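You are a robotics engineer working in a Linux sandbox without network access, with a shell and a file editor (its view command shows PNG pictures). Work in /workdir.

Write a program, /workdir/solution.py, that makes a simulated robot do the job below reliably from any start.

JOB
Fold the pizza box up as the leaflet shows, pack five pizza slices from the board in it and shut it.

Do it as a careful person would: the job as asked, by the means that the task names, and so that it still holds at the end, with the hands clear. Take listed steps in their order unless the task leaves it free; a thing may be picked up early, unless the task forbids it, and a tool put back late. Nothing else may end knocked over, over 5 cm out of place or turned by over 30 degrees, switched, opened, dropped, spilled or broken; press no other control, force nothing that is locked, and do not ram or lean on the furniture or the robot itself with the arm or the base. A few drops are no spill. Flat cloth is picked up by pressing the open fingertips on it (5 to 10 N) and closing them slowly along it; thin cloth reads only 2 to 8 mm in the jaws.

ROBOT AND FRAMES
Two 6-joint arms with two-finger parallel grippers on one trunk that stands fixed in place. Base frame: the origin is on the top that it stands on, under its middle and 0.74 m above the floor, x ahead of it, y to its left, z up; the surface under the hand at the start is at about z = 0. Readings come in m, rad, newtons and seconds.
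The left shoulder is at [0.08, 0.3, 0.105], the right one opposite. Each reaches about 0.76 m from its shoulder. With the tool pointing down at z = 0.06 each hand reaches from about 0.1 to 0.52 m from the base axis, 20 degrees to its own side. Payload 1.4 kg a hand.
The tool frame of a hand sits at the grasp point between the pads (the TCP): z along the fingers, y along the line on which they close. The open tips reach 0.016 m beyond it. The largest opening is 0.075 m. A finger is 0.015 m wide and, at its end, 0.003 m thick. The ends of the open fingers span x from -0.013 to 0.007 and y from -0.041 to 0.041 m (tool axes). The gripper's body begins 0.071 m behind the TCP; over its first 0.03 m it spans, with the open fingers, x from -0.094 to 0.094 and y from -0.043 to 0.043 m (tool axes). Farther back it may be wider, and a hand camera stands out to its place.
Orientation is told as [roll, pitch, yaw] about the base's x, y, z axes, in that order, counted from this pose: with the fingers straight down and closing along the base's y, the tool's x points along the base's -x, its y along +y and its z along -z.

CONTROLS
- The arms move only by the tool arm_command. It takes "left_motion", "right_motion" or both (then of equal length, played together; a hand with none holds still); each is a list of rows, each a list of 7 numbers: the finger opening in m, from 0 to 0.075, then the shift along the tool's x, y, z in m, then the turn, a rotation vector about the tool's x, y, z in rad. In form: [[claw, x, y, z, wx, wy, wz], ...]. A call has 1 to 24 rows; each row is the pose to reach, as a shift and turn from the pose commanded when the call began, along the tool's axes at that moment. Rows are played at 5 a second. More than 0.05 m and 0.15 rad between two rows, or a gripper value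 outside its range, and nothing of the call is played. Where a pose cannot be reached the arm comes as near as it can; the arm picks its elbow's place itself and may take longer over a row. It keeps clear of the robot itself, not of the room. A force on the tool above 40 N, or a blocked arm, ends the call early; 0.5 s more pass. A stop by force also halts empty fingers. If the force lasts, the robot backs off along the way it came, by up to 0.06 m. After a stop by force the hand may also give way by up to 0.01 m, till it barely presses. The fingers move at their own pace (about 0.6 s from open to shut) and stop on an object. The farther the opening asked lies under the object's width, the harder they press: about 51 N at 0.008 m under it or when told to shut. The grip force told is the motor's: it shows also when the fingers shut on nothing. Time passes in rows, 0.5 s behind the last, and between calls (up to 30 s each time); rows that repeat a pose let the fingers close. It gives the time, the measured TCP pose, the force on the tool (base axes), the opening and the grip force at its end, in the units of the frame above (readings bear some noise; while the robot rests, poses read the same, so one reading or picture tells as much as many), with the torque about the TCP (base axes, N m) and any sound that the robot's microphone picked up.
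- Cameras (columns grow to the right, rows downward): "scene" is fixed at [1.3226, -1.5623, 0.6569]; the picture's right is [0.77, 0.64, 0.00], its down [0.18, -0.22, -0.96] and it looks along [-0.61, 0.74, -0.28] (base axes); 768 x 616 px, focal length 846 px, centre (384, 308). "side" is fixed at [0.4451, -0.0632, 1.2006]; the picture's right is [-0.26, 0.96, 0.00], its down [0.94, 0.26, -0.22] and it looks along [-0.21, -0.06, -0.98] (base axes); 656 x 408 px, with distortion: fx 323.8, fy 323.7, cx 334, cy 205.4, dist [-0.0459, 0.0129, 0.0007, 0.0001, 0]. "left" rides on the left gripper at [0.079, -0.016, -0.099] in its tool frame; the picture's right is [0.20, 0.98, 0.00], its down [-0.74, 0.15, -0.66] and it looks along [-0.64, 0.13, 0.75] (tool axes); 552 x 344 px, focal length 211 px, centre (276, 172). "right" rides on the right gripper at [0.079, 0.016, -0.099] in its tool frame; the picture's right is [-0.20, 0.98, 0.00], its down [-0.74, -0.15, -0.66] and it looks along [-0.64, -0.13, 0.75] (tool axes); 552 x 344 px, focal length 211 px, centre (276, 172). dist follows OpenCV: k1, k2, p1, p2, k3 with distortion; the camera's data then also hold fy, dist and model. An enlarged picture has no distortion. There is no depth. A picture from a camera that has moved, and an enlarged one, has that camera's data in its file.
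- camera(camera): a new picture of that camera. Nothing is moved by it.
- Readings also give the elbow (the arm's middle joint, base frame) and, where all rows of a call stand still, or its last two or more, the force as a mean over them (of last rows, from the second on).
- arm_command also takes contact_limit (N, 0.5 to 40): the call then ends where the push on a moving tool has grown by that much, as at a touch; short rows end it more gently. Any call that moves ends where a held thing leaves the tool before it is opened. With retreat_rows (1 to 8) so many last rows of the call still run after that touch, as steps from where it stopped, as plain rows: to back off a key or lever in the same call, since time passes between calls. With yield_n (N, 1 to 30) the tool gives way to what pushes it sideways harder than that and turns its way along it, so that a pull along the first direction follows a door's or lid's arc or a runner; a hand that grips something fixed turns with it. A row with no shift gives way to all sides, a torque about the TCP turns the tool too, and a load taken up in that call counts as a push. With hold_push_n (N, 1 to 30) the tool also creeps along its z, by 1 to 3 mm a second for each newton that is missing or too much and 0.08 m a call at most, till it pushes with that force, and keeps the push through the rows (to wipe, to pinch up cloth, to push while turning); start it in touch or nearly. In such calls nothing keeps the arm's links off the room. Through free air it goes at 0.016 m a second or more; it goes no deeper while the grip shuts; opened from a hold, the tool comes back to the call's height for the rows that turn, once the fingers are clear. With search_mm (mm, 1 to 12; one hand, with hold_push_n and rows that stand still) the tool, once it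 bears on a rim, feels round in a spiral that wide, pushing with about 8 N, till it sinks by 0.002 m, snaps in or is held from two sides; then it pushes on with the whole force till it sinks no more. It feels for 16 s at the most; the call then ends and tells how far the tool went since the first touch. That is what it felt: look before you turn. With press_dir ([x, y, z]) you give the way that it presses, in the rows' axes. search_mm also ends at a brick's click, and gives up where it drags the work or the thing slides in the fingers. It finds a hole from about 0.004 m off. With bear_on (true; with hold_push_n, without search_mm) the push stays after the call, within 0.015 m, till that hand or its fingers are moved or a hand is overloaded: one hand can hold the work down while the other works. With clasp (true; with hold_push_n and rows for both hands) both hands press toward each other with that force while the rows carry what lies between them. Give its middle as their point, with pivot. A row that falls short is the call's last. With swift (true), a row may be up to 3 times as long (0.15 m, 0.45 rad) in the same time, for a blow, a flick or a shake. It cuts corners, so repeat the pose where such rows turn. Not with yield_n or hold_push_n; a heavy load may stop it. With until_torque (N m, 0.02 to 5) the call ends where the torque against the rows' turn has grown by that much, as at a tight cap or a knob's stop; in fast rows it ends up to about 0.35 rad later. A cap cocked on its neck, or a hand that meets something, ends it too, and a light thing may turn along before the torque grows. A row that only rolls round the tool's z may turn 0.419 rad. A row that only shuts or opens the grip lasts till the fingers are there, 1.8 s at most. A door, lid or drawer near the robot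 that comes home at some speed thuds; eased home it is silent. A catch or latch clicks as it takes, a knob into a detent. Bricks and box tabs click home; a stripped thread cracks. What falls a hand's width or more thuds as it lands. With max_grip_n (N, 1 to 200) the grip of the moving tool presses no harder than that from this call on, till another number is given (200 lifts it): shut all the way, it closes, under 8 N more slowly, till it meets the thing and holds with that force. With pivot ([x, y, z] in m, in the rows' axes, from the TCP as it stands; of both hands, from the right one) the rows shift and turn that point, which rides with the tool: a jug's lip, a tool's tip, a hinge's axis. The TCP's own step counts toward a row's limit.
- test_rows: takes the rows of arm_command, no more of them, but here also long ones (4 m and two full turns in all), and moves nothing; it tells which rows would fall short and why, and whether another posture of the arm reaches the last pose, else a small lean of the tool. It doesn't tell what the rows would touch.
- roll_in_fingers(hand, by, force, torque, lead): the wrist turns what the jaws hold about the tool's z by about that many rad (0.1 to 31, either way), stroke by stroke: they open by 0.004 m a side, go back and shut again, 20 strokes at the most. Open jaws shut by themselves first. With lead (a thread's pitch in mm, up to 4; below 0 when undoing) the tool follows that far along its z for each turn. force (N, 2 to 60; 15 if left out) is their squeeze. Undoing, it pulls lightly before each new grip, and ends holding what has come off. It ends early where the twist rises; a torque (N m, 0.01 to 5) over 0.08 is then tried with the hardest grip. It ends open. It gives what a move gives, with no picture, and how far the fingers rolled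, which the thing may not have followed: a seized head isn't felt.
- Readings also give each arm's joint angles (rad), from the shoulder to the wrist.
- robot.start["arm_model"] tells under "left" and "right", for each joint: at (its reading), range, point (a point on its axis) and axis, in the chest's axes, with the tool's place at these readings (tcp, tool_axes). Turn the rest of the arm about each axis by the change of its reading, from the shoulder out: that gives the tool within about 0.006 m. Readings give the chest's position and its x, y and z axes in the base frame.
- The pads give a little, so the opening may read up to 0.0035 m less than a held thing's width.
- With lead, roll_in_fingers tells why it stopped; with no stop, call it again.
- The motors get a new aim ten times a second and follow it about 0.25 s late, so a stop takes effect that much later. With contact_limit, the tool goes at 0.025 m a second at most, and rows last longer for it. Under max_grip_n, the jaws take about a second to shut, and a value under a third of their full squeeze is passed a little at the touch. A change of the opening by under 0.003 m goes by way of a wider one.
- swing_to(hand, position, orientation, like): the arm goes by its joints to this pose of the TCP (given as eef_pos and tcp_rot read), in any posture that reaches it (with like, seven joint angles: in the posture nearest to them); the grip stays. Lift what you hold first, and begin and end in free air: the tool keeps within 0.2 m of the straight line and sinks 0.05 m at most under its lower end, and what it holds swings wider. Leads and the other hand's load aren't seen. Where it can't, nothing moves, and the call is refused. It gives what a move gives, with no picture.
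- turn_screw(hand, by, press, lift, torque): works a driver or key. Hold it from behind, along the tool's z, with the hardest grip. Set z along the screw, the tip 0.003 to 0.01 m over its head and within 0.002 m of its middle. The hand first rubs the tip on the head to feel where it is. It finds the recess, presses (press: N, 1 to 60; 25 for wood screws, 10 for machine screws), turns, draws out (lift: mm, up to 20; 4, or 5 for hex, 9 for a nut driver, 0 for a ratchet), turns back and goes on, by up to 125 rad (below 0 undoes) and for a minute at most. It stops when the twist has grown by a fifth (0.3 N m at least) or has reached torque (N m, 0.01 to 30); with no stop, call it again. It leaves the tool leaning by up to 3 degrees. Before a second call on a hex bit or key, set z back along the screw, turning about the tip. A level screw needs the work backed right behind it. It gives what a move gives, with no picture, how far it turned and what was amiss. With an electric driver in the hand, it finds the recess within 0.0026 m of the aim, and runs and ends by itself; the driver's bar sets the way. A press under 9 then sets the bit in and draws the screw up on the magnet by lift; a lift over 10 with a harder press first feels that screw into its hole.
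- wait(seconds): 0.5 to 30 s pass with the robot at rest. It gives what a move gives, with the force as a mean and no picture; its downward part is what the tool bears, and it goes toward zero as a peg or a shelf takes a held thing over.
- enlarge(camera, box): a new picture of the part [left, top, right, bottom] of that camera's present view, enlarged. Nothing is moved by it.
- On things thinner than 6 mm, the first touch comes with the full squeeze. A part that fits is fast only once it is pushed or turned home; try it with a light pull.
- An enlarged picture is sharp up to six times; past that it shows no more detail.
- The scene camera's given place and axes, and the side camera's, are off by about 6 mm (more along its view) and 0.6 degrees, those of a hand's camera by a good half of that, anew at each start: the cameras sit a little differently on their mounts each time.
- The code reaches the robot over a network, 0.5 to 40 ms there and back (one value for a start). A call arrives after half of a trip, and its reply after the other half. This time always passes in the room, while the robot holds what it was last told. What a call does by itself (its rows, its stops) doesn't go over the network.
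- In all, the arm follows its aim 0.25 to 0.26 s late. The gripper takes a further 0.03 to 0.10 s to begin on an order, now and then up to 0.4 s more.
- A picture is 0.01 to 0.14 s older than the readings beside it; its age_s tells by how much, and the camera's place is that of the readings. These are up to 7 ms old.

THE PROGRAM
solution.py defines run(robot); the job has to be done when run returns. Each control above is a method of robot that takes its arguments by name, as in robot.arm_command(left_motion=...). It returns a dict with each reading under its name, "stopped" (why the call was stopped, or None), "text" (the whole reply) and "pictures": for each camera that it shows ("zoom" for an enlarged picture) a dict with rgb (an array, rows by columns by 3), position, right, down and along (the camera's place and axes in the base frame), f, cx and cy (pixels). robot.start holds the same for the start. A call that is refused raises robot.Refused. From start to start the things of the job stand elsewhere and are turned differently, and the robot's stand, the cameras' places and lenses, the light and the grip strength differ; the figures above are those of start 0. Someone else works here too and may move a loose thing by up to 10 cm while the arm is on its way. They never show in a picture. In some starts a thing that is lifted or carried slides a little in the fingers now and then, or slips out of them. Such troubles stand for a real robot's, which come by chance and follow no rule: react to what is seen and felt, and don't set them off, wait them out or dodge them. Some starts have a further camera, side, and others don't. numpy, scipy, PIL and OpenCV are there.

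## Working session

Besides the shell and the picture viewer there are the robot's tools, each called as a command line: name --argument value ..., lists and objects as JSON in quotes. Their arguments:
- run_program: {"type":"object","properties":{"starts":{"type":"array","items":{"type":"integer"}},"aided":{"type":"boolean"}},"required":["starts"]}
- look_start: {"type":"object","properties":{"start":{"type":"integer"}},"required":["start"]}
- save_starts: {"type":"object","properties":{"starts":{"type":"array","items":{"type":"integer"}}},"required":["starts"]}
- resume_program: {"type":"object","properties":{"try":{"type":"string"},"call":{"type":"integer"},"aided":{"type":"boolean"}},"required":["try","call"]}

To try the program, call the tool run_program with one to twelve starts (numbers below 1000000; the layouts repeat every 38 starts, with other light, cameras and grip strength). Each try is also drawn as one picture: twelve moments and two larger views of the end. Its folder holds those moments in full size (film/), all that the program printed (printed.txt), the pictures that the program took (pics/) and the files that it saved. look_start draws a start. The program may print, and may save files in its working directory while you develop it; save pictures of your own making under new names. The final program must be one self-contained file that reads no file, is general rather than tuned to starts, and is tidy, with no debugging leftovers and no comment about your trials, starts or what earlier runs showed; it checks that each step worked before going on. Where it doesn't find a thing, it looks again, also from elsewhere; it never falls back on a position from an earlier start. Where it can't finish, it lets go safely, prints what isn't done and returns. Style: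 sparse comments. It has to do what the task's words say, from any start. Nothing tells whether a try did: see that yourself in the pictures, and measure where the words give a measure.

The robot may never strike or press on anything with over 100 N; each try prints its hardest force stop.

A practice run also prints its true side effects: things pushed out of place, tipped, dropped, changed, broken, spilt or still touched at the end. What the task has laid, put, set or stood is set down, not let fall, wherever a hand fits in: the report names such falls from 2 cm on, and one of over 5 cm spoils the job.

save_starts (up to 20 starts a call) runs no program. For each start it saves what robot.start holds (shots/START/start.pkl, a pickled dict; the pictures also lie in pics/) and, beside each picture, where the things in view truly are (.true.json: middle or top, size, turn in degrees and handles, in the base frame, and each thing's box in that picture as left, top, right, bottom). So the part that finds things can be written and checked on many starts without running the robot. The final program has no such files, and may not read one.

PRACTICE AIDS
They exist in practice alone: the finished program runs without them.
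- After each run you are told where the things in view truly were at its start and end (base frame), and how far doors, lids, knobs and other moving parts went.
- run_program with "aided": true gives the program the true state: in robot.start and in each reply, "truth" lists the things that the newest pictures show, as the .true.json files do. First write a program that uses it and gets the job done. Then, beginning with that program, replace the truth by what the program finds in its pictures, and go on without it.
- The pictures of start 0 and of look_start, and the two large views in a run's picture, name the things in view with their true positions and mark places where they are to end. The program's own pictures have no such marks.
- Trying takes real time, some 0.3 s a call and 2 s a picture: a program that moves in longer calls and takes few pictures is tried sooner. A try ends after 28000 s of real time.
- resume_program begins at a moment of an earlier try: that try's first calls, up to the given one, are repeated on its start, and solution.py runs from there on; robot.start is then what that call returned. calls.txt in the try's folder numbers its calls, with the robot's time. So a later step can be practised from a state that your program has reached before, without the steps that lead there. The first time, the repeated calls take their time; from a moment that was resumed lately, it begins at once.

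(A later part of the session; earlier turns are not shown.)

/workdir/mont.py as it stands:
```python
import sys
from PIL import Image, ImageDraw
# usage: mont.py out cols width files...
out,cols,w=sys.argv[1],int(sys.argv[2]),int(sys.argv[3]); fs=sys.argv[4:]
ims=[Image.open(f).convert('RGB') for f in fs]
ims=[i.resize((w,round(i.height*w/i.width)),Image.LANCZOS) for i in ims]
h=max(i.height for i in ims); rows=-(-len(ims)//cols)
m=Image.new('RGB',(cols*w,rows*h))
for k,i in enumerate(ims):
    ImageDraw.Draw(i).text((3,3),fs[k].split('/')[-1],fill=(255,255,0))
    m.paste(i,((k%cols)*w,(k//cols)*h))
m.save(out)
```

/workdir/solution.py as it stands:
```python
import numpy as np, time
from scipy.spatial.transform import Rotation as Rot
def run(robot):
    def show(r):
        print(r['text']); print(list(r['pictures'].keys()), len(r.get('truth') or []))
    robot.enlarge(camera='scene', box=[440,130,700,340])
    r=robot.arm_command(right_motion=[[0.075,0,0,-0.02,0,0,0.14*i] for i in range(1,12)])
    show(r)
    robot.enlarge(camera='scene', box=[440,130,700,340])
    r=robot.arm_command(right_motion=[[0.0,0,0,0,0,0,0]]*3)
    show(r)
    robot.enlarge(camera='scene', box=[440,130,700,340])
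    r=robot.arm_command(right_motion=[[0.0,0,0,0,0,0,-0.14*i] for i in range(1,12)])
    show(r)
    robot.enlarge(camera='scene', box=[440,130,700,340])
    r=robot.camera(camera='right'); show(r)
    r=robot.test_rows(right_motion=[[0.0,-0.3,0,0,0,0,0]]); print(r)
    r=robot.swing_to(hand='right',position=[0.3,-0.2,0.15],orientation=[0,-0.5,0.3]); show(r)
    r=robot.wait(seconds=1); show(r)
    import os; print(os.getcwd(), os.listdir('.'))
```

View /workdir/pics/m.png

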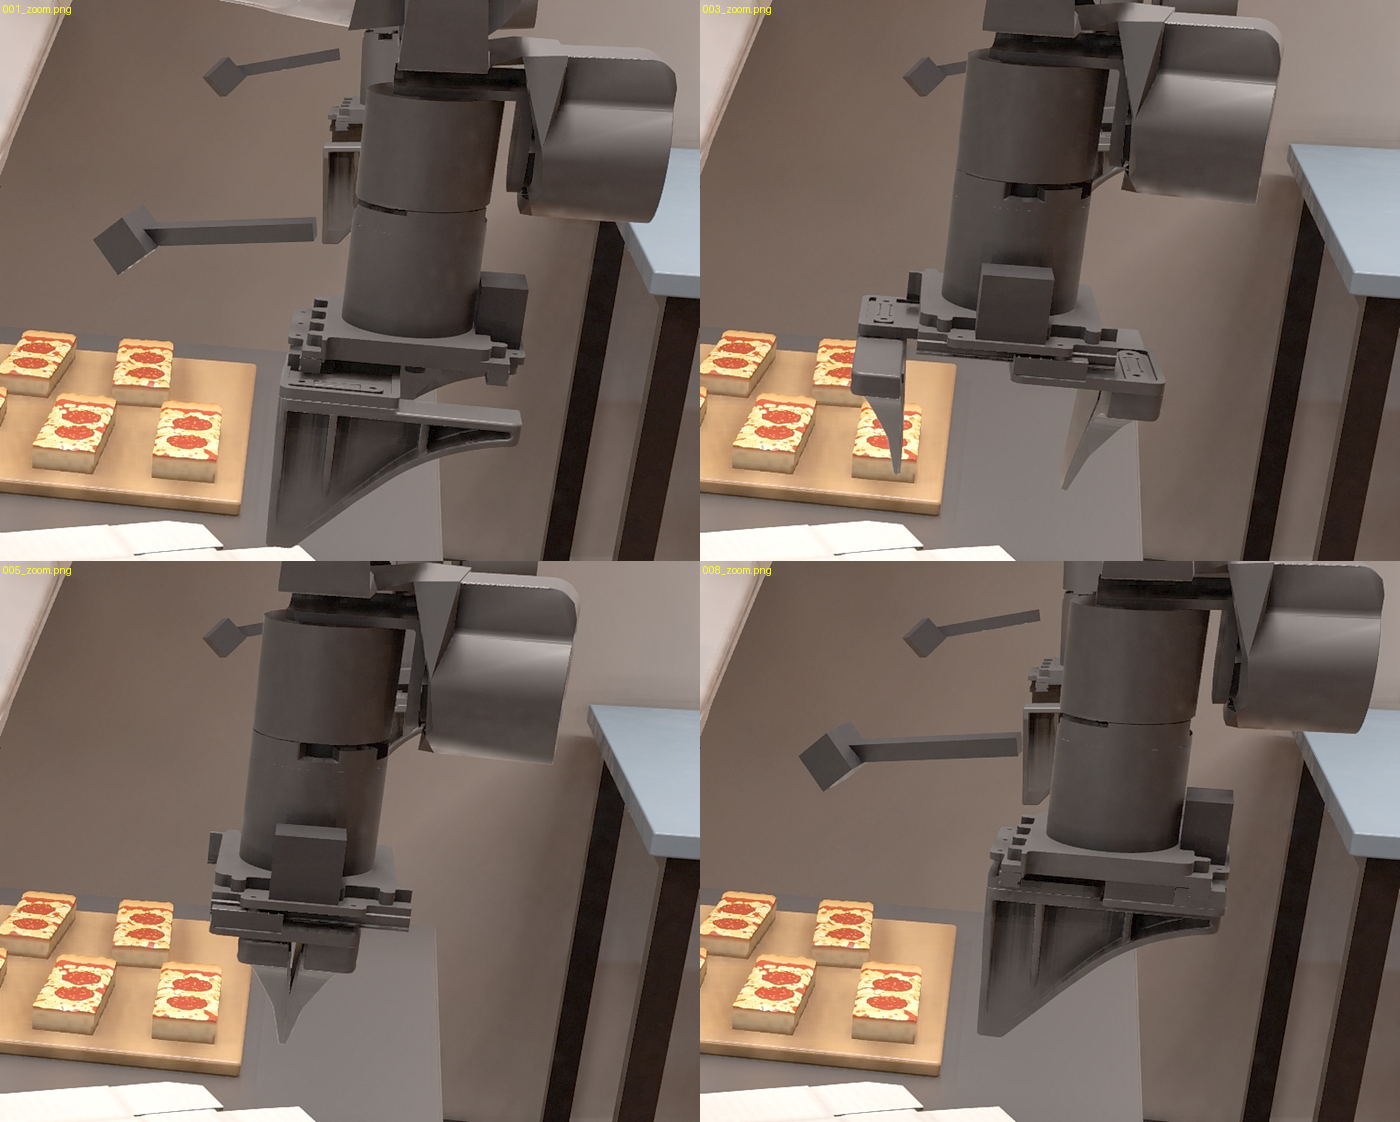

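```bash
cd /workdir && cat > src/geom.py <<'EOF'
import math

import cv2
import numpy as np
from scipy import ndimage, optimize
from scipy.spatial.transform import Rotation

X, Y, Z = np.eye(3)
DOWN = np.diag([-1.0, 1.0, -1.0])
rad, deg = math.radians, math.degrees


def vec(*a):
    return np.array(a, float)


def unit(v):
    return v / np.linalg.norm(v)


def turn(axis, angle):
    return Rotation.from_rotvec(np.asarray(axis, float) * angle).as_matrix()


def rotvec(R):
    return Rotation.from_matrix(R).as_rotvec()


def pose(p=(0, 0, 0), R=None):
    T = np.eye(4)
    T[:3, 3] = p
    if R is not None:
        T[:3, :3] = R
    return T


def inv(T):
    return pose(-T[:3, :3].T @ T[:3, 3], T[:3, :3].T)


def apply(T, p):
    return np.asarray(p, float) @ T[:3, :3].T + T[:3, 3]


def about(point, axis, angle):
    R = turn(axis, angle)
    return pose(point - R @ point, R)


def shifted(T, d):
    return pose(T[:3, 3] + d, T[:3, :3])


def blend(A, B, s):
    w = rotvec(B[:3, :3] @ A[:3, :3].T)
    return pose(A[:3, 3] + s * (B[:3, 3] - A[:3, 3]), turn(w, s) @ A[:3, :3])


def gap(A, B):
    return np.linalg.norm(A[:3, 3] - B[:3, 3]), np.linalg.norm(rotvec(B[:3, :3] @ A[:3, :3].T))


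def wrap(a):
    return (a + math.pi) % (2 * math.pi) - math.pi


def flat_pose(x, y, yaw):
    return pose((x, y, 0), turn(Z, yaw))


def yaw_of(T):
    return math.atan2(T[1, 0], T[0, 0])


def axes(z, y):
    z = unit(np.asarray(z, float))
    y = unit(y - (y @ z) * z)
    return np.column_stack([np.cross(y, z), y, z])
EOF
cat > src/arm0.py <<'EOF'


class Rig:
    def __init__(self, robot):
        self.robot = robot
        self.last = robot.start
        self.cmd = {h: self.read(h) for h in ('left', 'right')}
        self.jaw = {h: min(0.075, robot.start[h + '_width']) for h in self.cmd}
        self.truth = {}
        self.note(robot.start)

    def note(self, r):
        if 'left_eef_pos' in r: self.last = r
        self.seen = set()
        for t in r.get('truth') or []:
            self.truth[t['name'].replace('pizza box ', '')] = t
            self.seen.add(t['name'].replace('pizza box ', ''))
        return r

    def read(self, h):
        R = Rotation.from_euler('xyz', self.last[h + '_tcp_rot']).as_matrix() @ DOWN
        return pose(self.last[h + '_eef_pos'], R)

    def swing(self, h, T):
        e = Rotation.from_matrix(T[:3, :3] @ DOWN).as_euler('xyz')
        self.note(self.robot.swing_to(hand=h, position=T[:3, 3].tolist(), orientation=e.tolist()))
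        self.cmd[h] = T.copy()

    def play(self, paths, **opt):
        n = max(len(p) for p in paths.values())
        for k in range(0, n, 24):
            args = {}
            for h, p in paths.items():
                p = (p + [p[-1]] * n)[k:min(n, k + 24)]
                rows = []
                for T, w in p:
                    D = inv(self.cmd[h]) @ T
                    rows.append([float(np.clip(w, 0, 0.075)), *D[:3, 3].tolist(), *rotvec(D[:3, :3]).tolist()])
                args[h + '_motion'] = rows
                self.cmd[h], self.jaw[h] = p[-1]
            r = self.note(self.robot.arm_command(**args, **opt))
            if r['stopped']:
                print('stopped:', r['stopped'])
                for h in paths: self.cmd[h] = self.read(h)
                break
        return r

    def line(self, h, goals, step=0.03, twist=0.14):
        A, w0 = self.cmd[h], self.jaw[h]
        out = []
        for B, w in goals:
            w = w0 if w is None else w
            d, a = gap(A, B)
            n = max(1, math.ceil(max(d / step, a / twist)))
            out += [(blend(A, B, i / n), w0 + (w - w0) * i / n) for i in range(1, n + 1)]
            A, w0 = B, w
        return out

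    def go(self, h, T, w=None, step=0.03, **opt):
        return self.play({h: self.line(h, [(T, w)], step)}, **opt)

    def box(self):
        b = self.truth['pizza box']
        f = self.truth['wall top']
        ax = np.array(self.truth['left side' if 'left side' in self.seen else 'right side']['axis'])
        return flat_pose(b['centre'][0], b['centre'][1], rad(b['yaw'] - 90))

    def show(self, h, tag=''):
        T = self.read(h); C = self.cmd[h]
        b = self.truth['pizza box']
        ang = ' '.join(f"{''.join(x[0] for x in k.split())}={t['now']:.0f}" for k, t in sorted(self.truth.items()) if 'now' in t and abs(t['now']) > 0.5 and k in self.seen)
        print(f"{tag} t={self.last['time']:.1f} {h[0]} p={np.round(T[:3,3]*1000,1)} err={np.round((T[:3,3]-C[:3,3])*1000,1)} rerr={np.round(np.degrees(rotvec(T[:3,:3]@C[:3,:3].T)),1)} F={self.last[h+'_force']} w={self.last[h+'_width']*1000:.1f} g={self.last[h+'_gripper_force']} box={b['centre']} {b['yaw']} tilt{b['tilt']} {ang}")

    def zoom(self, cam, p, half):
        c = self.robot.start['pictures'][cam]
        d = np.asarray(p) - c['position']
        z = d @ c['along']
        u, v = c['cx'] + c['f'] * (d @ c['right']) / z, c['cy'] + c['f'] * (d @ c['down']) / z
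        H, W = c['rgb'].shape[:2]
        r = c['f'] * half / z
        return self.robot.enlarge(camera=cam, box=[int(max(0, u - r)), int(max(0, v - r * H / W)), int(min(W, u + r)), int(min(H, v + r * H / W))])
EOF
cat > build.sh <<'EOF'
#!/bin/bash
cd /workdir; : > solution.py; for f in "$@"; do cat src/$f.py >> solution.py; done; python3 -m py_compile solution.py
EOF
chmod +x build.sh
cat > src/e1.py <<'EOF'


def run(robot):
    np.set_printoptions(suppress=True)
    g = Rig(robot)
    B = g.box()
    h = 'right'
    R = B[:3, :3] @ DOWN
    p = apply(B, (0, -0.19, 0))
    g.go(h, pose(p + 0.05 * Z, R), 0.0); g.show(h, 'above')
    robot.camera(camera=h)
    for z in (0.025, 0.02, 0.016, 0.012, 0.008, 0.004, 0.0, -0.005, 0.004, 0.008):
        T = pose(p + z * Z, R)
        g.play({h: [(T, 0)] * 3}); g.show(h, f'z{z}')
    g.zoom('scene', p, 0.08)
    robot.camera(camera=h)
    for d in (0.005, 0.01, 0.015, 0.02, 0.025, 0.03, 0.035):
        T = pose(apply(B, (0, -0.19 + d, 0.012)), R)
        g.play({h: [(T, 0)] * 3}); g.show(h, f'd{d}')
    g.zoom('scene', p, 0.08)
    for i in range(1, 8):
        T = pose(apply(B, (0, -0.155 + 0.003 * i, 0.012 + 0.004 * i)), R)
        g.play({h: [(T, 0)] * 2}); g.show(h, f'up{i}')
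    g.zoom('scene', p, 0.08)
    g.go(h, shifted(g.cmd[h], 0.03 * Z))
    p = apply(g.box(), (0, 0, 0))
    g.go(h, pose(p + 0.05 * Z, R)); g.show(h, 'above')
    r = g.go(h, pose(p, R), contact_limit=6); print(r['text'])
    g.show(h, 'touch')
    g.play({h: [(g.cmd[h], 0)] * 3}); g.show(h, 'rest')
    g.go(h, shifted(g.cmd[h], -0.005 * Z)); g.show(h, 'press')
    for i in range(4):
        g.go(h, shifted(g.cmd[h], -0.01 * Y), step=0.005); g.show(h, 'drag')
    g.go(h, shifted(g.cmd[h], 0.05 * Z)); g.show(h, 'up')
EOF
./build.sh geom arm0 e1
```

```text
(no output)
```

run_program --starts '[1]' --aided true

```text
start 1: the program ran to its end; ended at 39 s after 40 calls; force stops 2, the hardest at 53 N; side effects: none; picture: runs/004_start1/film.png
truly, at the start (base frame, m): pizza box middle [0.298, -0.133, 0.002], turned 91.0 degrees; pizza slice middle [0.358, 0.288, 0.022], turned 102.0 degrees; pizza box inside top [0.297, -0.133, 0.003], turned 91.0 degrees; pizza slice middle [0.39, 0.138, 0.022], turned 103.0 degrees; pizza slice middle [0.227, 0.217, 0.022], turned 104.0 degrees; pizza slice middle [0.241, 0.136, 0.022], turned 97.0 degrees; pizza slice middle [0.377, 0.214, 0.022], turned 99.0 degrees; pizza box left front ear middle [0.405, -0.283, 0.002], turned to -0.0 degrees (shut 90.0, open 0.0); pizza box left side middle [0.3, -0.284, 0.002], turned to 0.0 degrees (shut 90.0, open 0.0); board middle [0.303, 0.199, 0.006], turned 101.0 degrees; pizza box front wall middle [0.402, -0.132, 0.002], turned to -0.0 degrees (shut 90.0, open 0.0); pizza box wall top middle [0.43, -0.132, 0.002], turned to -0.0 degrees (shut 90.0, open 0.0); pizza box inner wall middle [0.457, -0.132, 0.002], turned to -0.0 degrees (shut 90.0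, open 0.0); pizza box left back ear middle [0.197, -0.285, 0.002], turned to 0.0 degrees (shut 90.0, open 0.0); pizza box back wall middle [0.195, -0.134, 0.002], turned to -0.0 degrees (shut 90.0, open 0.0); pizza box right front ear middle [0.402, 0.019, 0.002], turned to -0.0 degrees (shut 90.0, open 0.0)
truly, at the end (base frame, m): pizza box middle [0.294, -0.115, 0.002], turned 94.0 degrees; pizza slice middle [0.359, 0.294, 0.022], turned 99.0 degrees; pizza box inside top [0.292, -0.115, 0.003], turned 94.0 degrees; pizza slice middle [0.384, 0.142, 0.022], turned 100.0 degrees; pizza slice middle [0.225, 0.229, 0.022], turned 102.0 degrees; pizza slice middle [0.236, 0.147, 0.022], turned 95.0 degrees; pizza slice middle [0.374, 0.219, 0.022], turned 96.0 degrees; pizza box back wall middle [0.191, -0.123, 0.002], turned to -0.0 degrees (shut 90.0, open 0.0); pizza box front wall middle [0.398, -0.108, 0.002], turned to 0.0 degrees (shut 90.0, open 0.0); pizza box left side middle [0.305, -0.266, 0.002], turned to 0.7 degrees (shut 90.0, open 0.0); pizza box wall top middle [0.425, -0.106, 0.002], turned to 0.0 degrees (shut 90.0, open 0.0); pizza box right side middle [0.283, 0.036, 0.002], turned to 0.3 degrees (shut 90.0, open 0.0); board middle [0.3, 0.208, 0.006], turned 98.0 degrees; pizza box left back ear middle [0.202, -0.273, 0.002], turned to 0.1 degrees (shut 90.0, open 0.0); pizza box inner wall middle [0.453, -0.104, 0.002], turned to 0.0 degrees (shut 90.0, open 0.0); pizza box left front ear middle [0.409, -0.258, 0.002], turned to 0.1 degrees (shut 90.0, open 0.0)
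truly, parts that move: pizza box left front ear turns from 90 (shut) to 0 (open) degrees: -0 at the start, -0.1 to 0.1 on the way, 0.1 at the end; pizza box left side turns from 90 (shut) to 0 (open) degrees: 0 at the start, 0 to 0.7 on the way, 0.7 at the end; pizza box front wall turns from 90 (shut) to 0 (open) degrees: -0 at the start, -0 to -0 on the way, 0 at the end; pizza box wall top turns from 90 (shut) to 0 (open) degrees: -0 at the start, -0 to -0 on the way, 0 at the end; pizza box inner wall turns from 90 (shut) to 0 (open) degrees: -0 at the start, -0 to -0 on the way, 0 at the end; pizza box left back ear turns from 90 (shut) to 0 (open) degrees: 0 at the start, -0.1 to 0.1 on the way, 0.1 at the end; pizza box back wall turns from 90 (shut) to 0 (open) degrees: -0 at the start, -0.2 to -0 on the way, -0 at the end; pizza box right front ear turns from 90 (shut) to 0 (open) degrees: -0 at the start, -0 to -0 on the way, -0 at the end
bove t=29.9 r p=[288.2 -97.9  45.9] err=[-3.8 -2.9 -4.1] rerr=[-0.5  1.   1.1] F=[-2.2, -1.9, -0.5] w=0.2 g=0.0 box=[0.292, -0.095, 0.002] 95.0 tilt0 ls=1
stopped: stopped in row 2 (right hand): the force on the tool changed by as much as was asked; the commanded pose now lies on the row's line, as far along as the tool got
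time: 32.0
left_eef_pos: [0.3997, 0.2958, 0.1198]
left_tcp_rot: [-0.009, -0.009, 0.005]
left_force: [0.4, 0.6, 0.7]
left_torque: [0.0, 0.02, 0.02]
left_width: 0.075
left_gripper_force: 0.1
left_joint angles: [0.007, 0.429, 0.0, 1.319, 1.382, 1.562, 0.012]
left_elbow: [0.1882, 0.2962, 0.3446]
right_eef_pos: [0.2857, -0.0974, 0.02]
right_tcp_rot: [-0.009, 0.024, 0.024]
right_force: [-2.0, -1.3, 1.4]
right_torque: [0.0, 0.02, 0.01]
right_width: 0.0002
right_gripper_force: 0.4
right_joint angles: [0.642, 0.347, 0.0, 1.847, 0.972, 1.564, 0.618]
right_elbow: [0.1456, -0.2337, 0.3512]
right joints allow a turn about the tool's z of: [1.396, -2.793]
chest position: [-0.0001, 0.0001, 0.1049]
chest axes: [[1.0, 0.0, 0.0], [0.0, 1.0, 0.0], [0.0, 0.0, 1.0]]
stops so far: 2, the hardest at 53 N
stopped in row 2 (right hand): the force on the tool changed by as much as was asked; the commanded pose now lies on the row's line, as far along as the tool got
touch t=32.0 r p=[285.7 -97.4  20. ] err=[0. 0. 0.] rerr=[0. 0. 0.] F=[-2.0, -1.3, 1.4] w=0.2 g=0.4 box=[0.292, -0.095, 0.002] 95.0 tilt0 ls=1
rest t=33.1 r p=[286.  -97.7  20.1] err=[ 0.3 -0.3  0.1] rerr=[0. 0. 0.] F=[-2.1, -1.0, 0.2] w=0.2 g=0.1 box=[0.292, -0.095, 0.002] 95.0 tilt0 ls=1
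press t=33.9 r p=[286.  -97.9  19.1] err=[ 0.3 -0.5  4.1] rerr=[-0.   0.1 -0.1] F=[2.2, 0.1, 11.6] w=0.2 g=0.1 box=[0.292, -0.095, 0.002] 95.0 tilt0 ls=1
drag t=34.8 r p=[ 286.9 -100.4   18.5] err=[1.2 7.  3.5] rerr=[ 1.8  0.  -0.8] F=[2.2, 2.5, 11.5] w=0.2 g=0.1 box=[0.292, -0.095, 0.002] 95.0 tilt0 ls=1
drag t=35.7 r p=[ 286.5 -102.9   18.3] err=[ 0.8 14.5  3.3] rerr=[ 3.7  0.4 -1.5] F=[1.9, 5.6, 9.1] w=0.2 g=0.2 box=[0.292, -0.096, 0.002] 95.0 tilt0 ls=1
drag t=36.7 r p=[ 287.2 -112.1   18.1] err=[ 1.5 15.3  3.1] rerr=[ 4.1  0.5 -1.7] F=[1.2, 6.5, 8.4] w=0.2 g=0.1 box=[0.293, -0.104, 0.002] 94.0 tilt0 ls=1
drag t=37.8 r p=[ 287.7 -122.3   18.2] err=[ 2.  15.1  3.2] rerr=[ 3.8  0.4 -1.5] F=[1.3, 4.6, 6.6] w=0.2 g=0.1 box=[0.294, -0.113, 0.002] 94.0 tilt0 ls=1
up t=38.7 r p=[ 289.7 -134.4   62.3] err=[ 4.   3.  -2.7] rerr=[ 0.8 -0.7 -0.3] F=[-1.0, -0.2, -1.3] w=0.2 g=0.0 box=[0.294, -0.115, 0.002] 94.0 tilt0 ls=1
```

```bash
cd /workdir; d=$(ls -d runs/* | tail -1); cat $d/printed.txt | cut -c1-220; python3 mont.py pics/m.png 3 520 $(ls $d/pics/*.png | grep -v 000_)
```

```text
above t=1.6 r p=[ 296.9 -321.1   50.3] err=[-4.4  1.9  0.3] rerr=[ 0.4  1.4 -0.8] F=[2.1, 0.7, -0.2] w=0.2 g=39.7 box=[0.298, -0.133, 0.002] 91.0 tilt0 
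z0.025 t=2.8 r p=[ 301.2 -322.6   24.3] err=[-0.1  0.4 -0.7] rerr=[ 0.3  0.  -0.6] F=[0.4, 0.6, 1.5] w=0.2 g=39.6 box=[0.298, -0.133, 0.002] 91.0 tilt0 
z0.02 t=3.9 r p=[ 300.1 -322.4   20.2] err=[-1.2  0.6  0.2] rerr=[ 0.3  0.  -0.5] F=[0.4, 0.3, 0.5] w=0.2 g=39.8 box=[0.298, -0.133, 0.002] 91.0 tilt0 
z0.016 t=5.0 r p=[ 300.8 -322.6   16.4] err=[-0.5  0.4  0.4] rerr=[ 0.3  0.  -0.5] F=[-0.4, 0.6, 0.1] w=0.2 g=39.7 box=[0.298, -0.133, 0.002] 91.0 tilt0 
z0.012 t=6.2 r p=[ 300.3 -322.3   15.7] err=[-1.   0.7  3.7] rerr=[ 0.3  0.1 -0.5] F=[1.1, 0.7, 17.8] w=0.2 g=39.5 box=[0.298, -0.133, 0.002] 91.0 tilt0 
z0.008 t=7.3 r p=[ 298.3 -322.2   14.4] err=[-3.   0.8  6.4] rerr=[ 0.3  0.5 -0.5] F=[1.5, 0.2, 25.3] w=0.2 g=39.9 box=[0.298, -0.133, 0.002] 91.0 tilt0 
z0.004 t=8.4 r p=[ 297.1 -321.5   11.8] err=[-4.2  1.5  7.8] rerr=[ 0.3  0.8 -0.3] F=[2.3, -0.2, 29.9] w=0.2 g=39.2 box=[0.298, -0.133, 0.002] 91.0 tilt0 
z0.0 t=9.6 r p=[ 296.8 -321.2   11.4] err=[-4.5  1.8 11.4] rerr=[ 0.3  0.9 -0.3] F=[3.4, -0.6, 40.2] w=0.2 g=39.4 box=[0.298, -0.133, 0.002] 91.0 tilt0 
stopped: stopped in row 2 (right hand): the force on the tool passed its limit at 53 N (the readings are from after the stop); the commanded pose is now the measured one
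z-0.005 t=10.4 r p=[ 300.1 -321.    15.7] err=[0. 0. 0.] rerr=[0. 0. 0.] F=[1.9, 0.9, 18.5] w=0.2 g=0.0 box=[0.297, -0.126, 0.002] 91.0 tilt0 
stopped: stopped in row 3 (right hand): the force on the tool passed its limit at 44 N (the readings are from after the stop); the commanded pose is now the measured one
z0.004 t=11.5 r p=[ 300.1 -320.5   15.7] err=[0. 0. 0.] rerr=[0. 0. 0.] F=[1.4, 0.2, 17.3] w=0.2 g=0.1 box=[0.297, -0.126, 0.002] 91.0 tilt0 
z0.008 t=12.7 r p=[ 296.9 -320.7   12.2] err=[-4.4  2.3  4.2] rerr=[ 0.5  0.9 -0.3] F=[3.0, -0.9, 29.6] w=0.2 g=0.0 box=[0.297, -0.126, 0.002] 91.0 tilt0 
d0.005 t=13.8 r p=[ 298.2 -319.6   14.2] err=[-3.  -1.6  2.2] rerr=[-0.3  0.8  0.2] F=[1.0, -1.4, 24.2] w=0.2 g=0.1 box=[0.297, -0.126, 0.002] 91.0 tilt0 
d0.01 t=15.0 r p=[ 298.1 -318.8   14.5] err=[-3.  -5.8  2.5] rerr=[-1.7  0.8  0.6] F=[2.9, -2.5, 26.0] w=0.2 g=0.0 box=[0.297, -0.126, 0.002] 91.0 tilt0 
d0.015 t=16.1 r p=[ 298.3 -318.3   14.7] err=[ -2.8 -10.3   2.7] rerr=[-3.1  0.7  1.3] F=[3.0, -3.6, 24.5] w=0.2 g=0.1 box=[0.297, -0.126, 0.002] 91.0 tilt0 
d0.02 t=17.2 r p=[ 298.4 -318.    14.6] err=[ -2.6 -15.    2.6] rerr=[-4.   0.7  1.7] F=[2.2, -4.9, 24.0] w=0.2 g=0.1 box=[0.297, -0.126, 0.002] 91.0 tilt0 
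d0.025 t=18.4 r p=[ 299.  -317.3   15.1] err=[ -1.9 -19.3   3.1] rerr=[-5.4  0.5  2.2] F=[2.9, -7.0, 23.5] w=0.2 g=0.2 box=[0.297, -0.126, 0.002] 91.0 tilt0 
d0.03 t=19.5 r p=[ 299.4 -316.8   15.4] err=[ -1.4 -23.8   3.4] rerr=[-6.6  0.4  2.6] F=[3.2, -8.4, 21.3] w=0.2 g=0.1 box=[0.297, -0.126, 0.002] 91.0 tilt0 
d0.035 t=20.6 r p=[ 300.9 -316.    16. ] err=[  0.2 -28.    4. ] rerr=[-7.9  0.3  3.2] F=[3.1, -9.6, 20.8] w=0.2 g=0.1 box=[0.297, -0.126, 0.002] 91.0 tilt0 
up1 t=21.6 r p=[ 301.3 -315.3   16.8] err=[  0.6 -30.3   0.8] rerr=[-8.3  0.2  3.3] F=[-0.7, -11.8, 9.9] w=0.2 g=0.0 box=[0.297, -0.126, 0.002] 91.0 tilt0 
up2 t=22.6 r p=[ 300.5 -299.5   17.1] err=[ -0.1 -17.5  -2.9] rerr=[-4.8  0.4  1.6] F=[-0.2, -4.4, 5.1] w=0.2 g=0.1 box=[0.296, -0.122, 0.002] 91.0 tilt0 
up3 t=23.5 r p=[ 300.5 -287.9   18. ] err=[-0.  -8.9 -6. ] rerr=[-2.4  0.2  0.8] F=[0.0, -2.8, -1.9] w=0.2 g=0.0 box=[0.293, -0.109, 0.002] 92.0 tilt0 
up4 t=24.4 r p=[ 301.  -284.8   22.3] err=[ 0.5 -8.8 -5.7] rerr=[-2.3  0.2  0.8] F=[1.3, -1.7, -1.8] w=0.2 g=0.0 box=[0.292, -0.106, 0.004] 93.0 tilt1 
up5 t=25.3 r p=[ 300.1 -281.2   26.1] err=[-0.3 -8.2 -5.9] rerr=[-2.2  0.2  0.8] F=[0.0, -2.8, -1.8] w=0.2 g=0.1 box=[0.291, -0.102, 0.006] 93.0 tilt1 
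up6 t=26.3 r p=[ 300.8 -277.4   29.4] err=[ 0.4 -7.4 -6.6] rerr=[-2.1  0.2  0.8] F=[1.0, -2.2, -2.1] w=0.2 g=0.0 box=[0.29, -0.098, 0.007] 94.0 tilt2 
up7 t=27.2 r p=[ 301.3 -274.8   33.1] err=[ 1.  -7.8 -6.9] rerr=[-2.1  0.1  0.8] F=[0.8, -2.0, -1.1] w=0.2 g=0.0 box=[0.289, -0.096, 0.009] 94.0 tilt3 
above t=29.9 r p=[288.2 -97.9  45.9] err=[-3.8 -2.9 -4.1] rerr=[-0.5  1.   1.1] F=[-2.2, -1.9, -0.5] w=0.2 g=0.0 box=[0.292, -0.095, 0.002] 95.0 tilt0 ls=1
stopped: stopped in row 2 (right hand): the force on the tool changed by as much as was asked; the commanded pose now lies on the row's line, as far along as the tool got
time: 32.0
left_eef_pos: [0.3997, 0.2958, 0.1198]
left_tcp_rot: [-0.009, -0.009, 0.005]
left_force: [0.4, 0.6, 0.7]
left_torque: [0.0, 0.02, 0.02]
left_width: 0.075
left_gripper_force: 0.1
left_joint angles: [0.007, 0.429, 0.0, 1.319, 1.382, 1.562, 0.012]
left_elbow: [0.1882, 0.2962, 0.3446]
right_eef_pos: [0.2857, -0.0974, 0.02]
right_tcp_rot: [-0.009, 0.024, 0.024]
right_force: [-2.0, -1.3, 1.4]
right_torque: [0.0, 0.02, 0.01]
right_width: 0.0002
right_gripper_force: 0.4
right_joint angles: [0.642, 0.347, 0.0, 1.847, 0.972, 1.564, 0.618]
right_elbow: [0.1456, -0.2337, 0.3512]
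right joints allow a turn about the tool's z of: [1.396, -2.793]
chest position: [-0.0001, 0.0001, 0.1049]
chest axes: [[1.0, 0.0, 0.0], [0.0, 1.0, 0.0], [0.0, 0.0, 1.0]]
stops so far: 2, the hardest at 53 N
stopped in row 2 (right hand): the force on the tool changed by as much as was asked; the commanded pose now lies on the row's line, as far along as the tool got
touch t=32.0 r p=[285.7 -97.4  20. ] err=[0. 0. 0.] rerr=[0. 0. 0.] F=[-2.0, -1.3, 1.4] w=0.2 g=0.4 box=[0.292, -0.095, 0.002] 95.0 tilt0 ls=1
rest t=33.1 r p=[286.  -97.7  20.1] err=[ 0.3 -0.3  0.1] rerr=[0. 0. 0.] F=[-2.1, -1.0, 0.2] w=0.2 g=0.1 box=[0.292, -0.095, 0.002] 95.0 tilt0 ls=1
press t=33.9 r p=[286.  -97.9  19.1] err=[ 0.3 -0.5  4.1] rerr=[-0.   0.1 -0.1] F=[2.2, 0.1, 11.6] w=0.2 g=0.1 box=[0.292, -0.095, 0.002] 95.0 tilt0 ls=1
drag t=34.8 r p=[ 286.9 -100.4   18.5] err=[1.2 7.  3.5] rerr=[ 1.8  0.  -0.8] F=[2.2, 2.5, 11.5] w=0.2 g=0.1 box=[0.292, -0.095, 0.002] 95.0 tilt0 ls=1
drag t=35.7 r p=[ 286.5 -102.9   18.3] err=[ 0.8 14.5  3.3] rerr=[ 3.7  0.4 -1.5] F=[1.9, 5.6, 9.1] w=0.2 g=0.2 box=[0.292, -0.096, 0.002] 95.0 tilt0 ls=1
drag t=36.7 r p=[ 287.2 -112.1   18.1] err=[ 1.5 15.3  3.1] rerr=[ 4.1  0.5 -1.7] F=[1.2, 6.5, 8.4] w=0.2 g=0.1 box=[0.293, -0.104, 0.002] 94.0 tilt0 ls=1
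drag t=37.8 r p=[ 287.7 -122.3   18.2] err=[ 2.  15.1  3.2] rerr=[ 3.8  0.4 -1.5] F=[1.3, 4.6, 6.6] w=0.2 g=0.1 box=[0.294, -0.113, 0.002] 94.0 tilt0 ls=1
up t=38.7 r p=[ 289.7 -134.4   62.3] err=[ 4.   3.  -2.7] rerr=[ 0.8 -0.7 -0.3] F=[-1.0, -0.2, -1.3] w=0.2 g=0.0 box=[0.294, -0.115, 0.002] 94.0 tilt0 ls=1
```

View /workdir/pics/m.png

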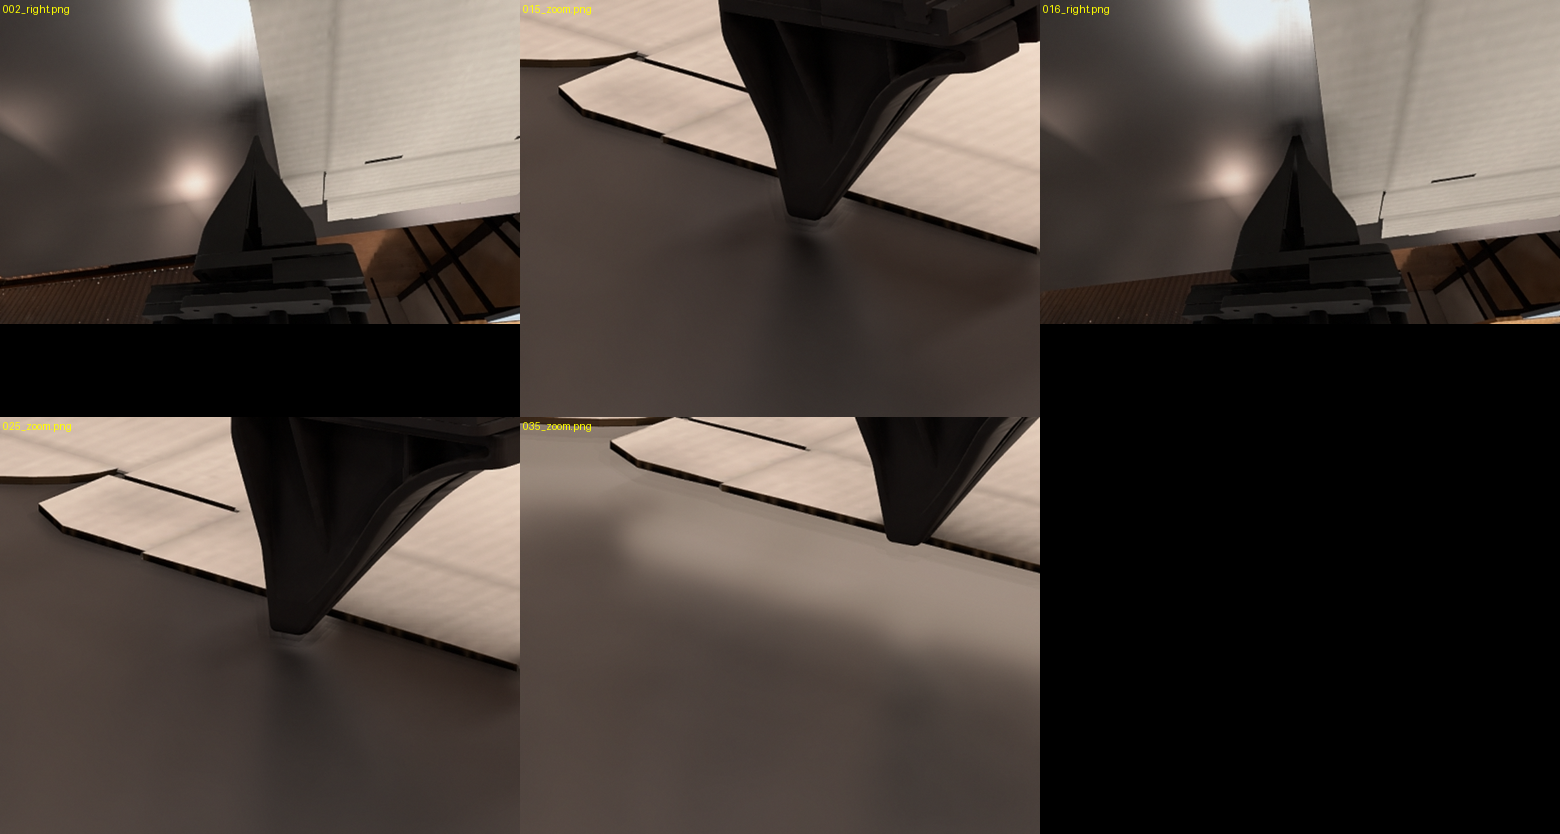

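```bash
cd /workdir && cat > src/kin.py <<'EOF'


class Chain:
    """Closed-form kinematics of one arm, measured off the robot's own arm model."""

    def __init__(self, start, hand):
        m = start['arm_model'][hand]
        chest = vec(*start['chest position'])
        use = [0, 1, 3, 4, 5, 6]
        self.at = np.array(m['at'])[use]
        self.range = np.array(m['range'])[use]
        self.point = np.array(m['point'])[use] + chest
        self.axis = np.array([unit(vec(*a)) for a in np.array(m['axis'])[use]])
        u, _, vt = np.linalg.svd(np.array(m['tool_axes']).T)
        self.home = pose(chest + m['tcp'], u @ vt)
        self.base = self.point[0, :2]
        self.sign = np.sign([self.axis[0, 2], 1, 1, 1, 1, 1])
        out = np.cross(self.axis[1], Z)
        self.yaw0 = math.atan2(out[1], out[0]) - self.sign[0] * self.at[0]
        n = np.cross(self.axis[4], self.axis[5])
        s = np.linalg.solve(np.column_stack([self.axis[4], -self.axis[5], n]), self.point[5] - self.point[4])
        wrist = self.point[4] + s[0] * self.axis[4]
        self.wrist = apply(inv(self.home), wrist)
        plane = [complex(p[2], (p[:2] - self.base) @ out[:2]) for p in (*self.point[1:4], wrist)]
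        self.shoulder = plane[0]
        self.links = np.diff(plane)
        self.rest = turn(Z, -self.yaw0 - self.sign[0] * self.at[0])
        self.tilt_axis = self.rest @ self.axis[4]
        self.roll_axis = self.rest @ self.axis[5]

    def frames(self, q):
        T, out = np.eye(4), []
        for p, a, d in zip(self.point, self.axis, q - self.at):
            T = T @ about(p, a, d)
            out.append(T)
        return out

    def forward(self, q):
        return self.frames(q)[-1] @ self.home

    def joints(self, Ts):
        """Joint angles for a stack of tool poses, and how far each pose is from the arm's limits (rad)."""
        Ts = np.asarray(Ts)
        R = Ts[:, :3, :3]
        w = Ts[:, :3, 3] + R @ self.wrist
        d = w[:, :2] - self.base
        yaw = np.arctan2(d[:, 1], d[:, 0])
        out = np.column_stack([np.cos(yaw), np.sin(yaw), 0 * yaw])
        side = np.cross(Z, out)
        z = R[:, :, 2]
        lean = np.arcsin(np.clip((z * side).sum(1), -1, 1))
        pitch = np.arctan2((z * out).sum(1), z[:, 2]) % (2 * math.pi)
        z0 = self.rest @ self.home[:3, 2]
        swing = pitch - math.atan2(z0[0], z0[2]) % (2 * math.pi)
        a, b, c = self.links
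        reach = w[:, 2] + 1j * np.hypot(*d.T) - c * np.exp(1j * swing) - self.shoulder
        cos = (np.abs(reach) ** 2 - abs(a) ** 2 - abs(b) ** 2) / (2 * abs(a) * abs(b))
        bend = np.arccos(np.clip(cos, -1, 1))
        d3 = bend - np.angle(b / a)
        d2 = np.angle(reach / (a + b * np.exp(1j * d3)))
        q = np.empty((len(Ts), 6))
        q[:, 0] = self.sign[0] * wrap(yaw - self.yaw0)
        q[:, 1] = self.at[1] + d2
        q[:, 2] = self.at[2] + d3
        q[:, 3] = self.at[3] + wrap(swing - d2 - d3)
        q[:, 4] = self.at[4] + np.sign(self.tilt_axis[0]) * (lean - math.asin(z0[1]))
        x = np.cross(side, z)
        x /= np.maximum(np.linalg.norm(x, axis=1, keepdims=True), 1e-9)
        roll = np.arctan2((np.cross(x, R[:, :, 0]) * z).sum(1), (x * R[:, :, 0]).sum(1))
        x0, h0 = unit(np.cross(Y, z0)), self.rest @ self.home[:3, 0]
        roll -= math.atan2(np.cross(x0, h0) @ z0, x0 @ h0)
        q[:, 5] = self.at[5] + np.sign(self.roll_axis @ z0) * wrap(roll)
        room = np.minimum(q - self.range[:, 0], self.range[:, 1] - q).min(1)
        room = np.minimum(room, np.where(cos < 1, bend - 0.25, -0.25 - (cos - 1)))
        return q, room
EOF
cat > t_kin.py <<'EOF'
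exec(open('src/geom.py').read()+open('src/kin.py').read())
import pickle
np.set_printoptions(precision=3,suppress=True,linewidth=200)
for s in (0,5):
  st=pickle.load(open(f'shots/{s}/start.pkl','rb'))
  for h in ('left','right'):
    c=Chain(st,h)
    rng=np.random.default_rng(0)
    Q=np.array([0,0.6,1.5,0.5,1.57,0])+rng.uniform(-1,1,(200,6))*[1,.5,.6,.8,.9,2]
    q,room=c.joints([c.forward(x) for x in Q])
    print(s,h,np.abs(q-Q).max(0),np.median(np.abs(q-Q),0),c.wrist,np.abs(c.links),c.shoulder)
st=pickle.load(open(f'shots/0/start.pkl','rb'))
c=Chain(st,'right')
for lean in (-45,-30,-15,0,15,30,45,60,75):
    rs=np.arange(0.08,0.8,0.01)
    for z in (0.016,0.06,0.2):
        q,room=c.joints([pose((0.06+r,-0.3,z),turn(Y,-rad(lean))@DOWN) for r in rs])
        ok=rs[room>0.05]
        print(lean,z,(round(ok.min(),2),round(ok.max(),2)) if len(ok) else None,end=' | ')
    print()
EOF
python3 t_kin.py
```

```text
0 left [0.    0.    0.001 0.    0.    0.   ] [0. 0. 0. 0. 0. 0.] [-0.044  0.    -0.166] [0.264 0.252 0.074] (0.1051+0.020000247498519242j)
0 right [0. 0. 0. 0. 0. 0.] [0. 0. 0. 0. 0. 0.] [-0.044 -0.    -0.166] [0.264 0.252 0.074] (0.1051+0.020000248398504113j)
5 left [0. 0. 0. 0. 0. 0.] [0. 0. 0. 0. 0. 0.] [-0.044 -0.    -0.166] [0.264 0.252 0.074] (0.1051+0.019962463060407765j)
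5 right [0. 0. 0. 0. 0. 0.] [0. 0. 0. 0. 0. 0.] [-0.044 -0.    -0.166] [0.264 0.252 0.074] (0.1051+0.020000246398551885j)
-45 0.016 (np.float64(0.08), np.float64(0.19)) | -45 0.06 (np.float64(0.08), np.float64(0.12)) | -45 0.2 None | 
-30 0.016 (np.float64(0.08), np.float64(0.28)) | -30 0.06 (np.float64(0.08), np.float64(0.22)) | -30 0.2 None | 
-15 0.016 (np.float64(0.08), np.float64(0.37)) | -15 0.06 (np.float64(0.08), np.float64(0.33)) | -15 0.2 None | 
0 0.016 (np.float64(0.08), np.float64(0.46)) | 0 0.06 (np.float64(0.08), np.float64(0.43)) | 0 0.2 None | 
15 0.016 (np.float64(0.08), np.float64(0.52)) | 15 0.06 (np.float64(0.08), np.float64(0.5)) | 15 0.2 (np.float64(0.16), np.float64(0.38)) | 
30 0.016 (np.float64(0.08), np.float64(0.59)) | 30 0.06 (np.float64(0.08), np.float64(0.57)) | 30 0.2 (np.float64(0.1), np.float64(0.49)) | 
45 0.016 (np.float64(0.14), np.float64(0.65)) | 45 0.06 (np.float64(0.11), np.float64(0.64)) | 45 0.2 (np.float64(0.09), np.float64(0.57)) | 
60 0.016 (np.float64(0.28), np.float64(0.71)) | 60 0.06 (np.float64(0.18), np.float64(0.7)) | 60 0.2 (np.float64(0.13), np.float64(0.64)) | 
75 0.016 (np.float64(0.34), np.float64(0.75)) | 75 0.06 (np.float64(0.32), np.float64(0.74)) | 75 0.2 (np.float64(0.16), np.float64(0.71)) | 
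```

```bash
cd /workdir && python3 - <<'EOF'
s=open('src/arm0.py').read()
s=s.replace("class Rig:\n","LOG = open('log.txt', 'w')\n\n\ndef log(*a):\n    print(*a, file=LOG, flush=True)\n\n\ndef tip_pose(p, R):\n    return pose(p - R @ vec(0, 0, 0.016), R)\n\n\nclass Rig:\n")
s=s.replace("print('stopped:', r['stopped'])","log('stopped:', r['stopped'][:90])").replace('print(f"{tag}','log(f"{tag}')
s=s.replace("p={np.round(T[:3,3]*1000,1)} ","tip={np.round(apply(inv(self.box())@T,(0,0,0.016))*1000,1)} ")
s=s.replace("""        f = self.truth['wall top']
        ax = np.array(self.truth['left side' if 'left side' in self.seen else 'right side']['axis'])
""","")
s=s.replace(" rerr={np.round(np.degrees(rotvec(T[:3,:3]@C[:3,:3].T)),1)}","")
s=s.replace("        self.truth = {}\n","        self.truth = {}\n        self.kin = {h: Chain(robot.start, h) for h in self.cmd} if 'arm_model' in robot.start else None\n        np.set_printoptions(suppress=True)\n")
s+='''
    def settle(self, h, n=2):
        return self.play({h: [(self.cmd[h], self.jaw[h])] * n})

    def touch(self, h, force=5):
        self.settle(h)
        self.go(h, shifted(self.cmd[h], -0.03 * Z), step=0.003, contact_limit=force)
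        return self.read(h)
'''
open('src/arm0.py','w').write(s)
EOF
cat > src/e2.py <<'EOF'


def run(robot):
    g = Rig(robot)
    B = g.box()
    U, V = B[:3, 0], B[:3, 1]
    p = apply(B, (-0.02, 0.04, 0))
    out = unit(p - vec(0.06, 0.3, 0))
    R = axes(out * math.sin(rad(25)) - Z * math.cos(rad(25)), np.cross(Z, out))
    g.swing('left', tip_pose(p + 0.08 * Z, R))
    g.go('left', tip_pose(p + 0.012 * Z, R), 0.0)
    g.touch('left'); g.show('left', 'touch')
    g.go('left', shifted(g.cmd['left'], -0.005 * Z)); g.show('left', 'hold')
    h = 'right'
    def Rl(a): return axes(V * math.sin(rad(a)) - Z * math.cos(rad(a)), V)
    R = Rl(35)
    g.swing(h, tip_pose(apply(B, (0, -0.187, 0.06)), R))
    g.go(h, tip_pose(apply(B, (0, -0.187, 0.012)), R), 0.0)
    T = g.touch(h); g.show(h, 'touch')
    z0 = apply(T, (0, 0, 0.016))[2]
    def at(a, r, R=R): return tip_pose(apply(B, (0, -0.1265 - r * math.cos(rad(a)), z0 + r * math.sin(rad(a)))), R)
    for r in (0.055, 0.05, 0.045, 0.04):
        g.go(h, at(0, r), step=0.003); g.show(h, f'in{r}')
    g.zoom('scene', apply(B, (0, -0.17, 0.02)), 0.08)
    for a in (5, 10, 15, 20, 25, 30):
        g.go(h, at(a, 0.04), step=0.003); g.show(h, f'a{a}')
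    g.zoom('scene', apply(B, (0, -0.17, 0.02)), 0.08)
    a0 = 30
    for a in (30, 45, 60, 75, 90, 105, 120):
        Ra = Rl(35)
        g.play({h: g.line(h, [(at(x, 0.036, Ra), 0) for x in np.arange(a0, a + 1, 5)])})
        g.settle(h); g.show(h, f'a{a}')
        if a in (45, 90, 120): g.zoom('scene', apply(B, (0, -0.15, 0.02)), 0.1)
        a0 = max(10, a - 55)
        g.play({h: g.line(h, [(at(x, 0.036, Ra), 0) for x in np.arange(a, a0 - 1, -5)])})
        g.settle(h); g.show(h, f'   back')
    g.note(robot.wait(seconds=10)); g.show(h, 'wait')
    g.note(robot.wait(seconds=30)); g.show(h, 'wait')
    g.zoom('scene', apply(B, (0, -0.1, 0.02)), 0.2)
EOF
./build.sh geom kin arm0 e2
cat > last.sh <<'EOF'
#!/bin/bash
cd /workdir; d=$(ls -d runs/* | tail -1); echo $d; cat $d/log.txt | cut -c1-200; tail -5 $d/printed.txt; f=$(ls $d/pics/*.png | grep -v 000_); [ -n "$f" ] && python3 mont.py pics/m.png ${1:-3} ${2:-480} $f
EOF
chmod +x last.sh
```

```text
(no output)
```

run_program --starts '[1]' --aided true

```text
start 1: the program ran to its end; ended at 111 s after 55 calls; force stops 0; side effects: pizza box is still touched; picture: runs/005_start1/film.png
truly, at the start (base frame, m): pizza box middle [0.298, -0.133, 0.002], turned 91.0 degrees; pizza slice middle [0.358, 0.288, 0.022], turned 102.0 degrees; pizza box inside top [0.297, -0.133, 0.003], turned 91.0 degrees; pizza slice middle [0.39, 0.138, 0.022], turned 103.0 degrees; pizza slice middle [0.227, 0.217, 0.022], turned 104.0 degrees; pizza slice middle [0.241, 0.136, 0.022], turned 97.0 degrees; pizza slice middle [0.377, 0.214, 0.022], turned 99.0 degrees; pizza box left front ear middle [0.405, -0.283, 0.002], turned to -0.0 degrees (shut 90.0, open 0.0); pizza box left side middle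 [0.3, -0.284, 0.002], turned to 0.0 degrees (shut 90.0, open 0.0); board middle [0.303, 0.199, 0.006], turned 101.0 degrees; pizza box front wall middle [0.402, -0.132, 0.002], turned to -0.0 degrees (shut 90.0, open 0.0); pizza box wall top middle [0.43, -0.132, 0.002], turned to -0.0 degrees (shut 90.0, open 0.0); pizza box inner wall middle [0.457, -0.132, 0.002], turned to -0.0 degrees (shut 90.0, open 0.0); pizza box left back ear middle [0.197, -0.285, 0.002], turned to 0.0 degrees (shut 90.0, open 0.0); pizza box back wall middle [0.195, -0.134, 0.002], turned to -0.0 degrees (shut 90.0, open 0.0); pizza box right front ear middle [0.402, 0.019, 0.002], turned to -0.0 degrees (shut 90.0, open 0.0)
truly, at the end (base frame, m): pizza box middle [0.298, -0.133, 0.002], turned 91.0 degrees; pizza slice middle [0.358, 0.288, 0.022], turned 102.0 degrees; pizza box inside top [0.297, -0.133, 0.003], turned 91.0 degrees; pizza slice middle [0.39, 0.138, 0.022], turned 103.0 degrees; pizza slice middle [0.227, 0.217, 0.022], turned 104.0 degrees; pizza slice middle [0.241, 0.136, 0.022], turned 97.0 degrees; pizza slice middle [0.377, 0.214, 0.022], turned 99.0 degrees; pizza box left side middle [0.3, -0.285, 0.002], turned to 0.0 degrees (shut 90.0, open 0.0); pizza box right side middle [0.297, 0.018, 0.002], turned to 0.0 degrees (shut 90.0, open 0.0); pizza box back wall middle [0.195, -0.135, 0.002], turned to 0.0 degrees (shut 90.0, open 0.0); pizza box left front ear middle [0.405, -0.283, 0.002], turned to -0.0 degrees (shut 90.0, open 0.0); pizza box left back ear middle [0.197, -0.286, 0.002], turned to 0.0 degrees (shut 90.0, open 0.0); pizza box right back ear middle [0.194, 0.016, 0.002], turned to 0.0 degrees (shut 90.0, open 0.0); pizza box front wall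 middle [0.402, -0.132, 0.002], turned to -0.0 degrees (shut 90.0, open 0.0); pizza box right front ear middle [0.402, 0.019, 0.002], turned to -0.0 degrees (shut 90.0, open 0.0); pizza box wall top middle [0.43, -0.132, 0.002], turned to -0.0 degrees (shut 90.0, open 0.0)
truly, parts that move: pizza box left front ear turns from 90 (shut) to 0 (open) degrees: -0 at the start, -0 to -0 on the way, -0 at the end; pizza box left side turns from 90 (shut) to 0 (open) degrees: 0 at the start, 0 to 0 on the way, 0 at the end; pizza box front wall turns from 90 (shut) to 0 (open) degrees: -0 at the start, -0 to -0 on the way, -0 at the end; pizza box wall top turns from 90 (shut) to 0 (open) degrees: -0 at the start, -0 to -0 on the way, -0 at the end; pizza box inner wall turns from 90 (shut) to 0 (open) degrees: -0 at the start, -0 to -0 on the way, -0 at the end; pizza box left back ear turns from 90 (shut) to 0 (open) degrees: 0 at the start, 0 to 0 on the way, 0 at the end; pizza box back wall turns from 90 (shut) to 0 (open) degrees: -0 at the start, -0 to -0 on the way, 0 at the end; pizza box right front ear turns from 90 (shut) to 0 (open) degrees: -0 at the start, -0 to -0 on the way, -0 at the end
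```

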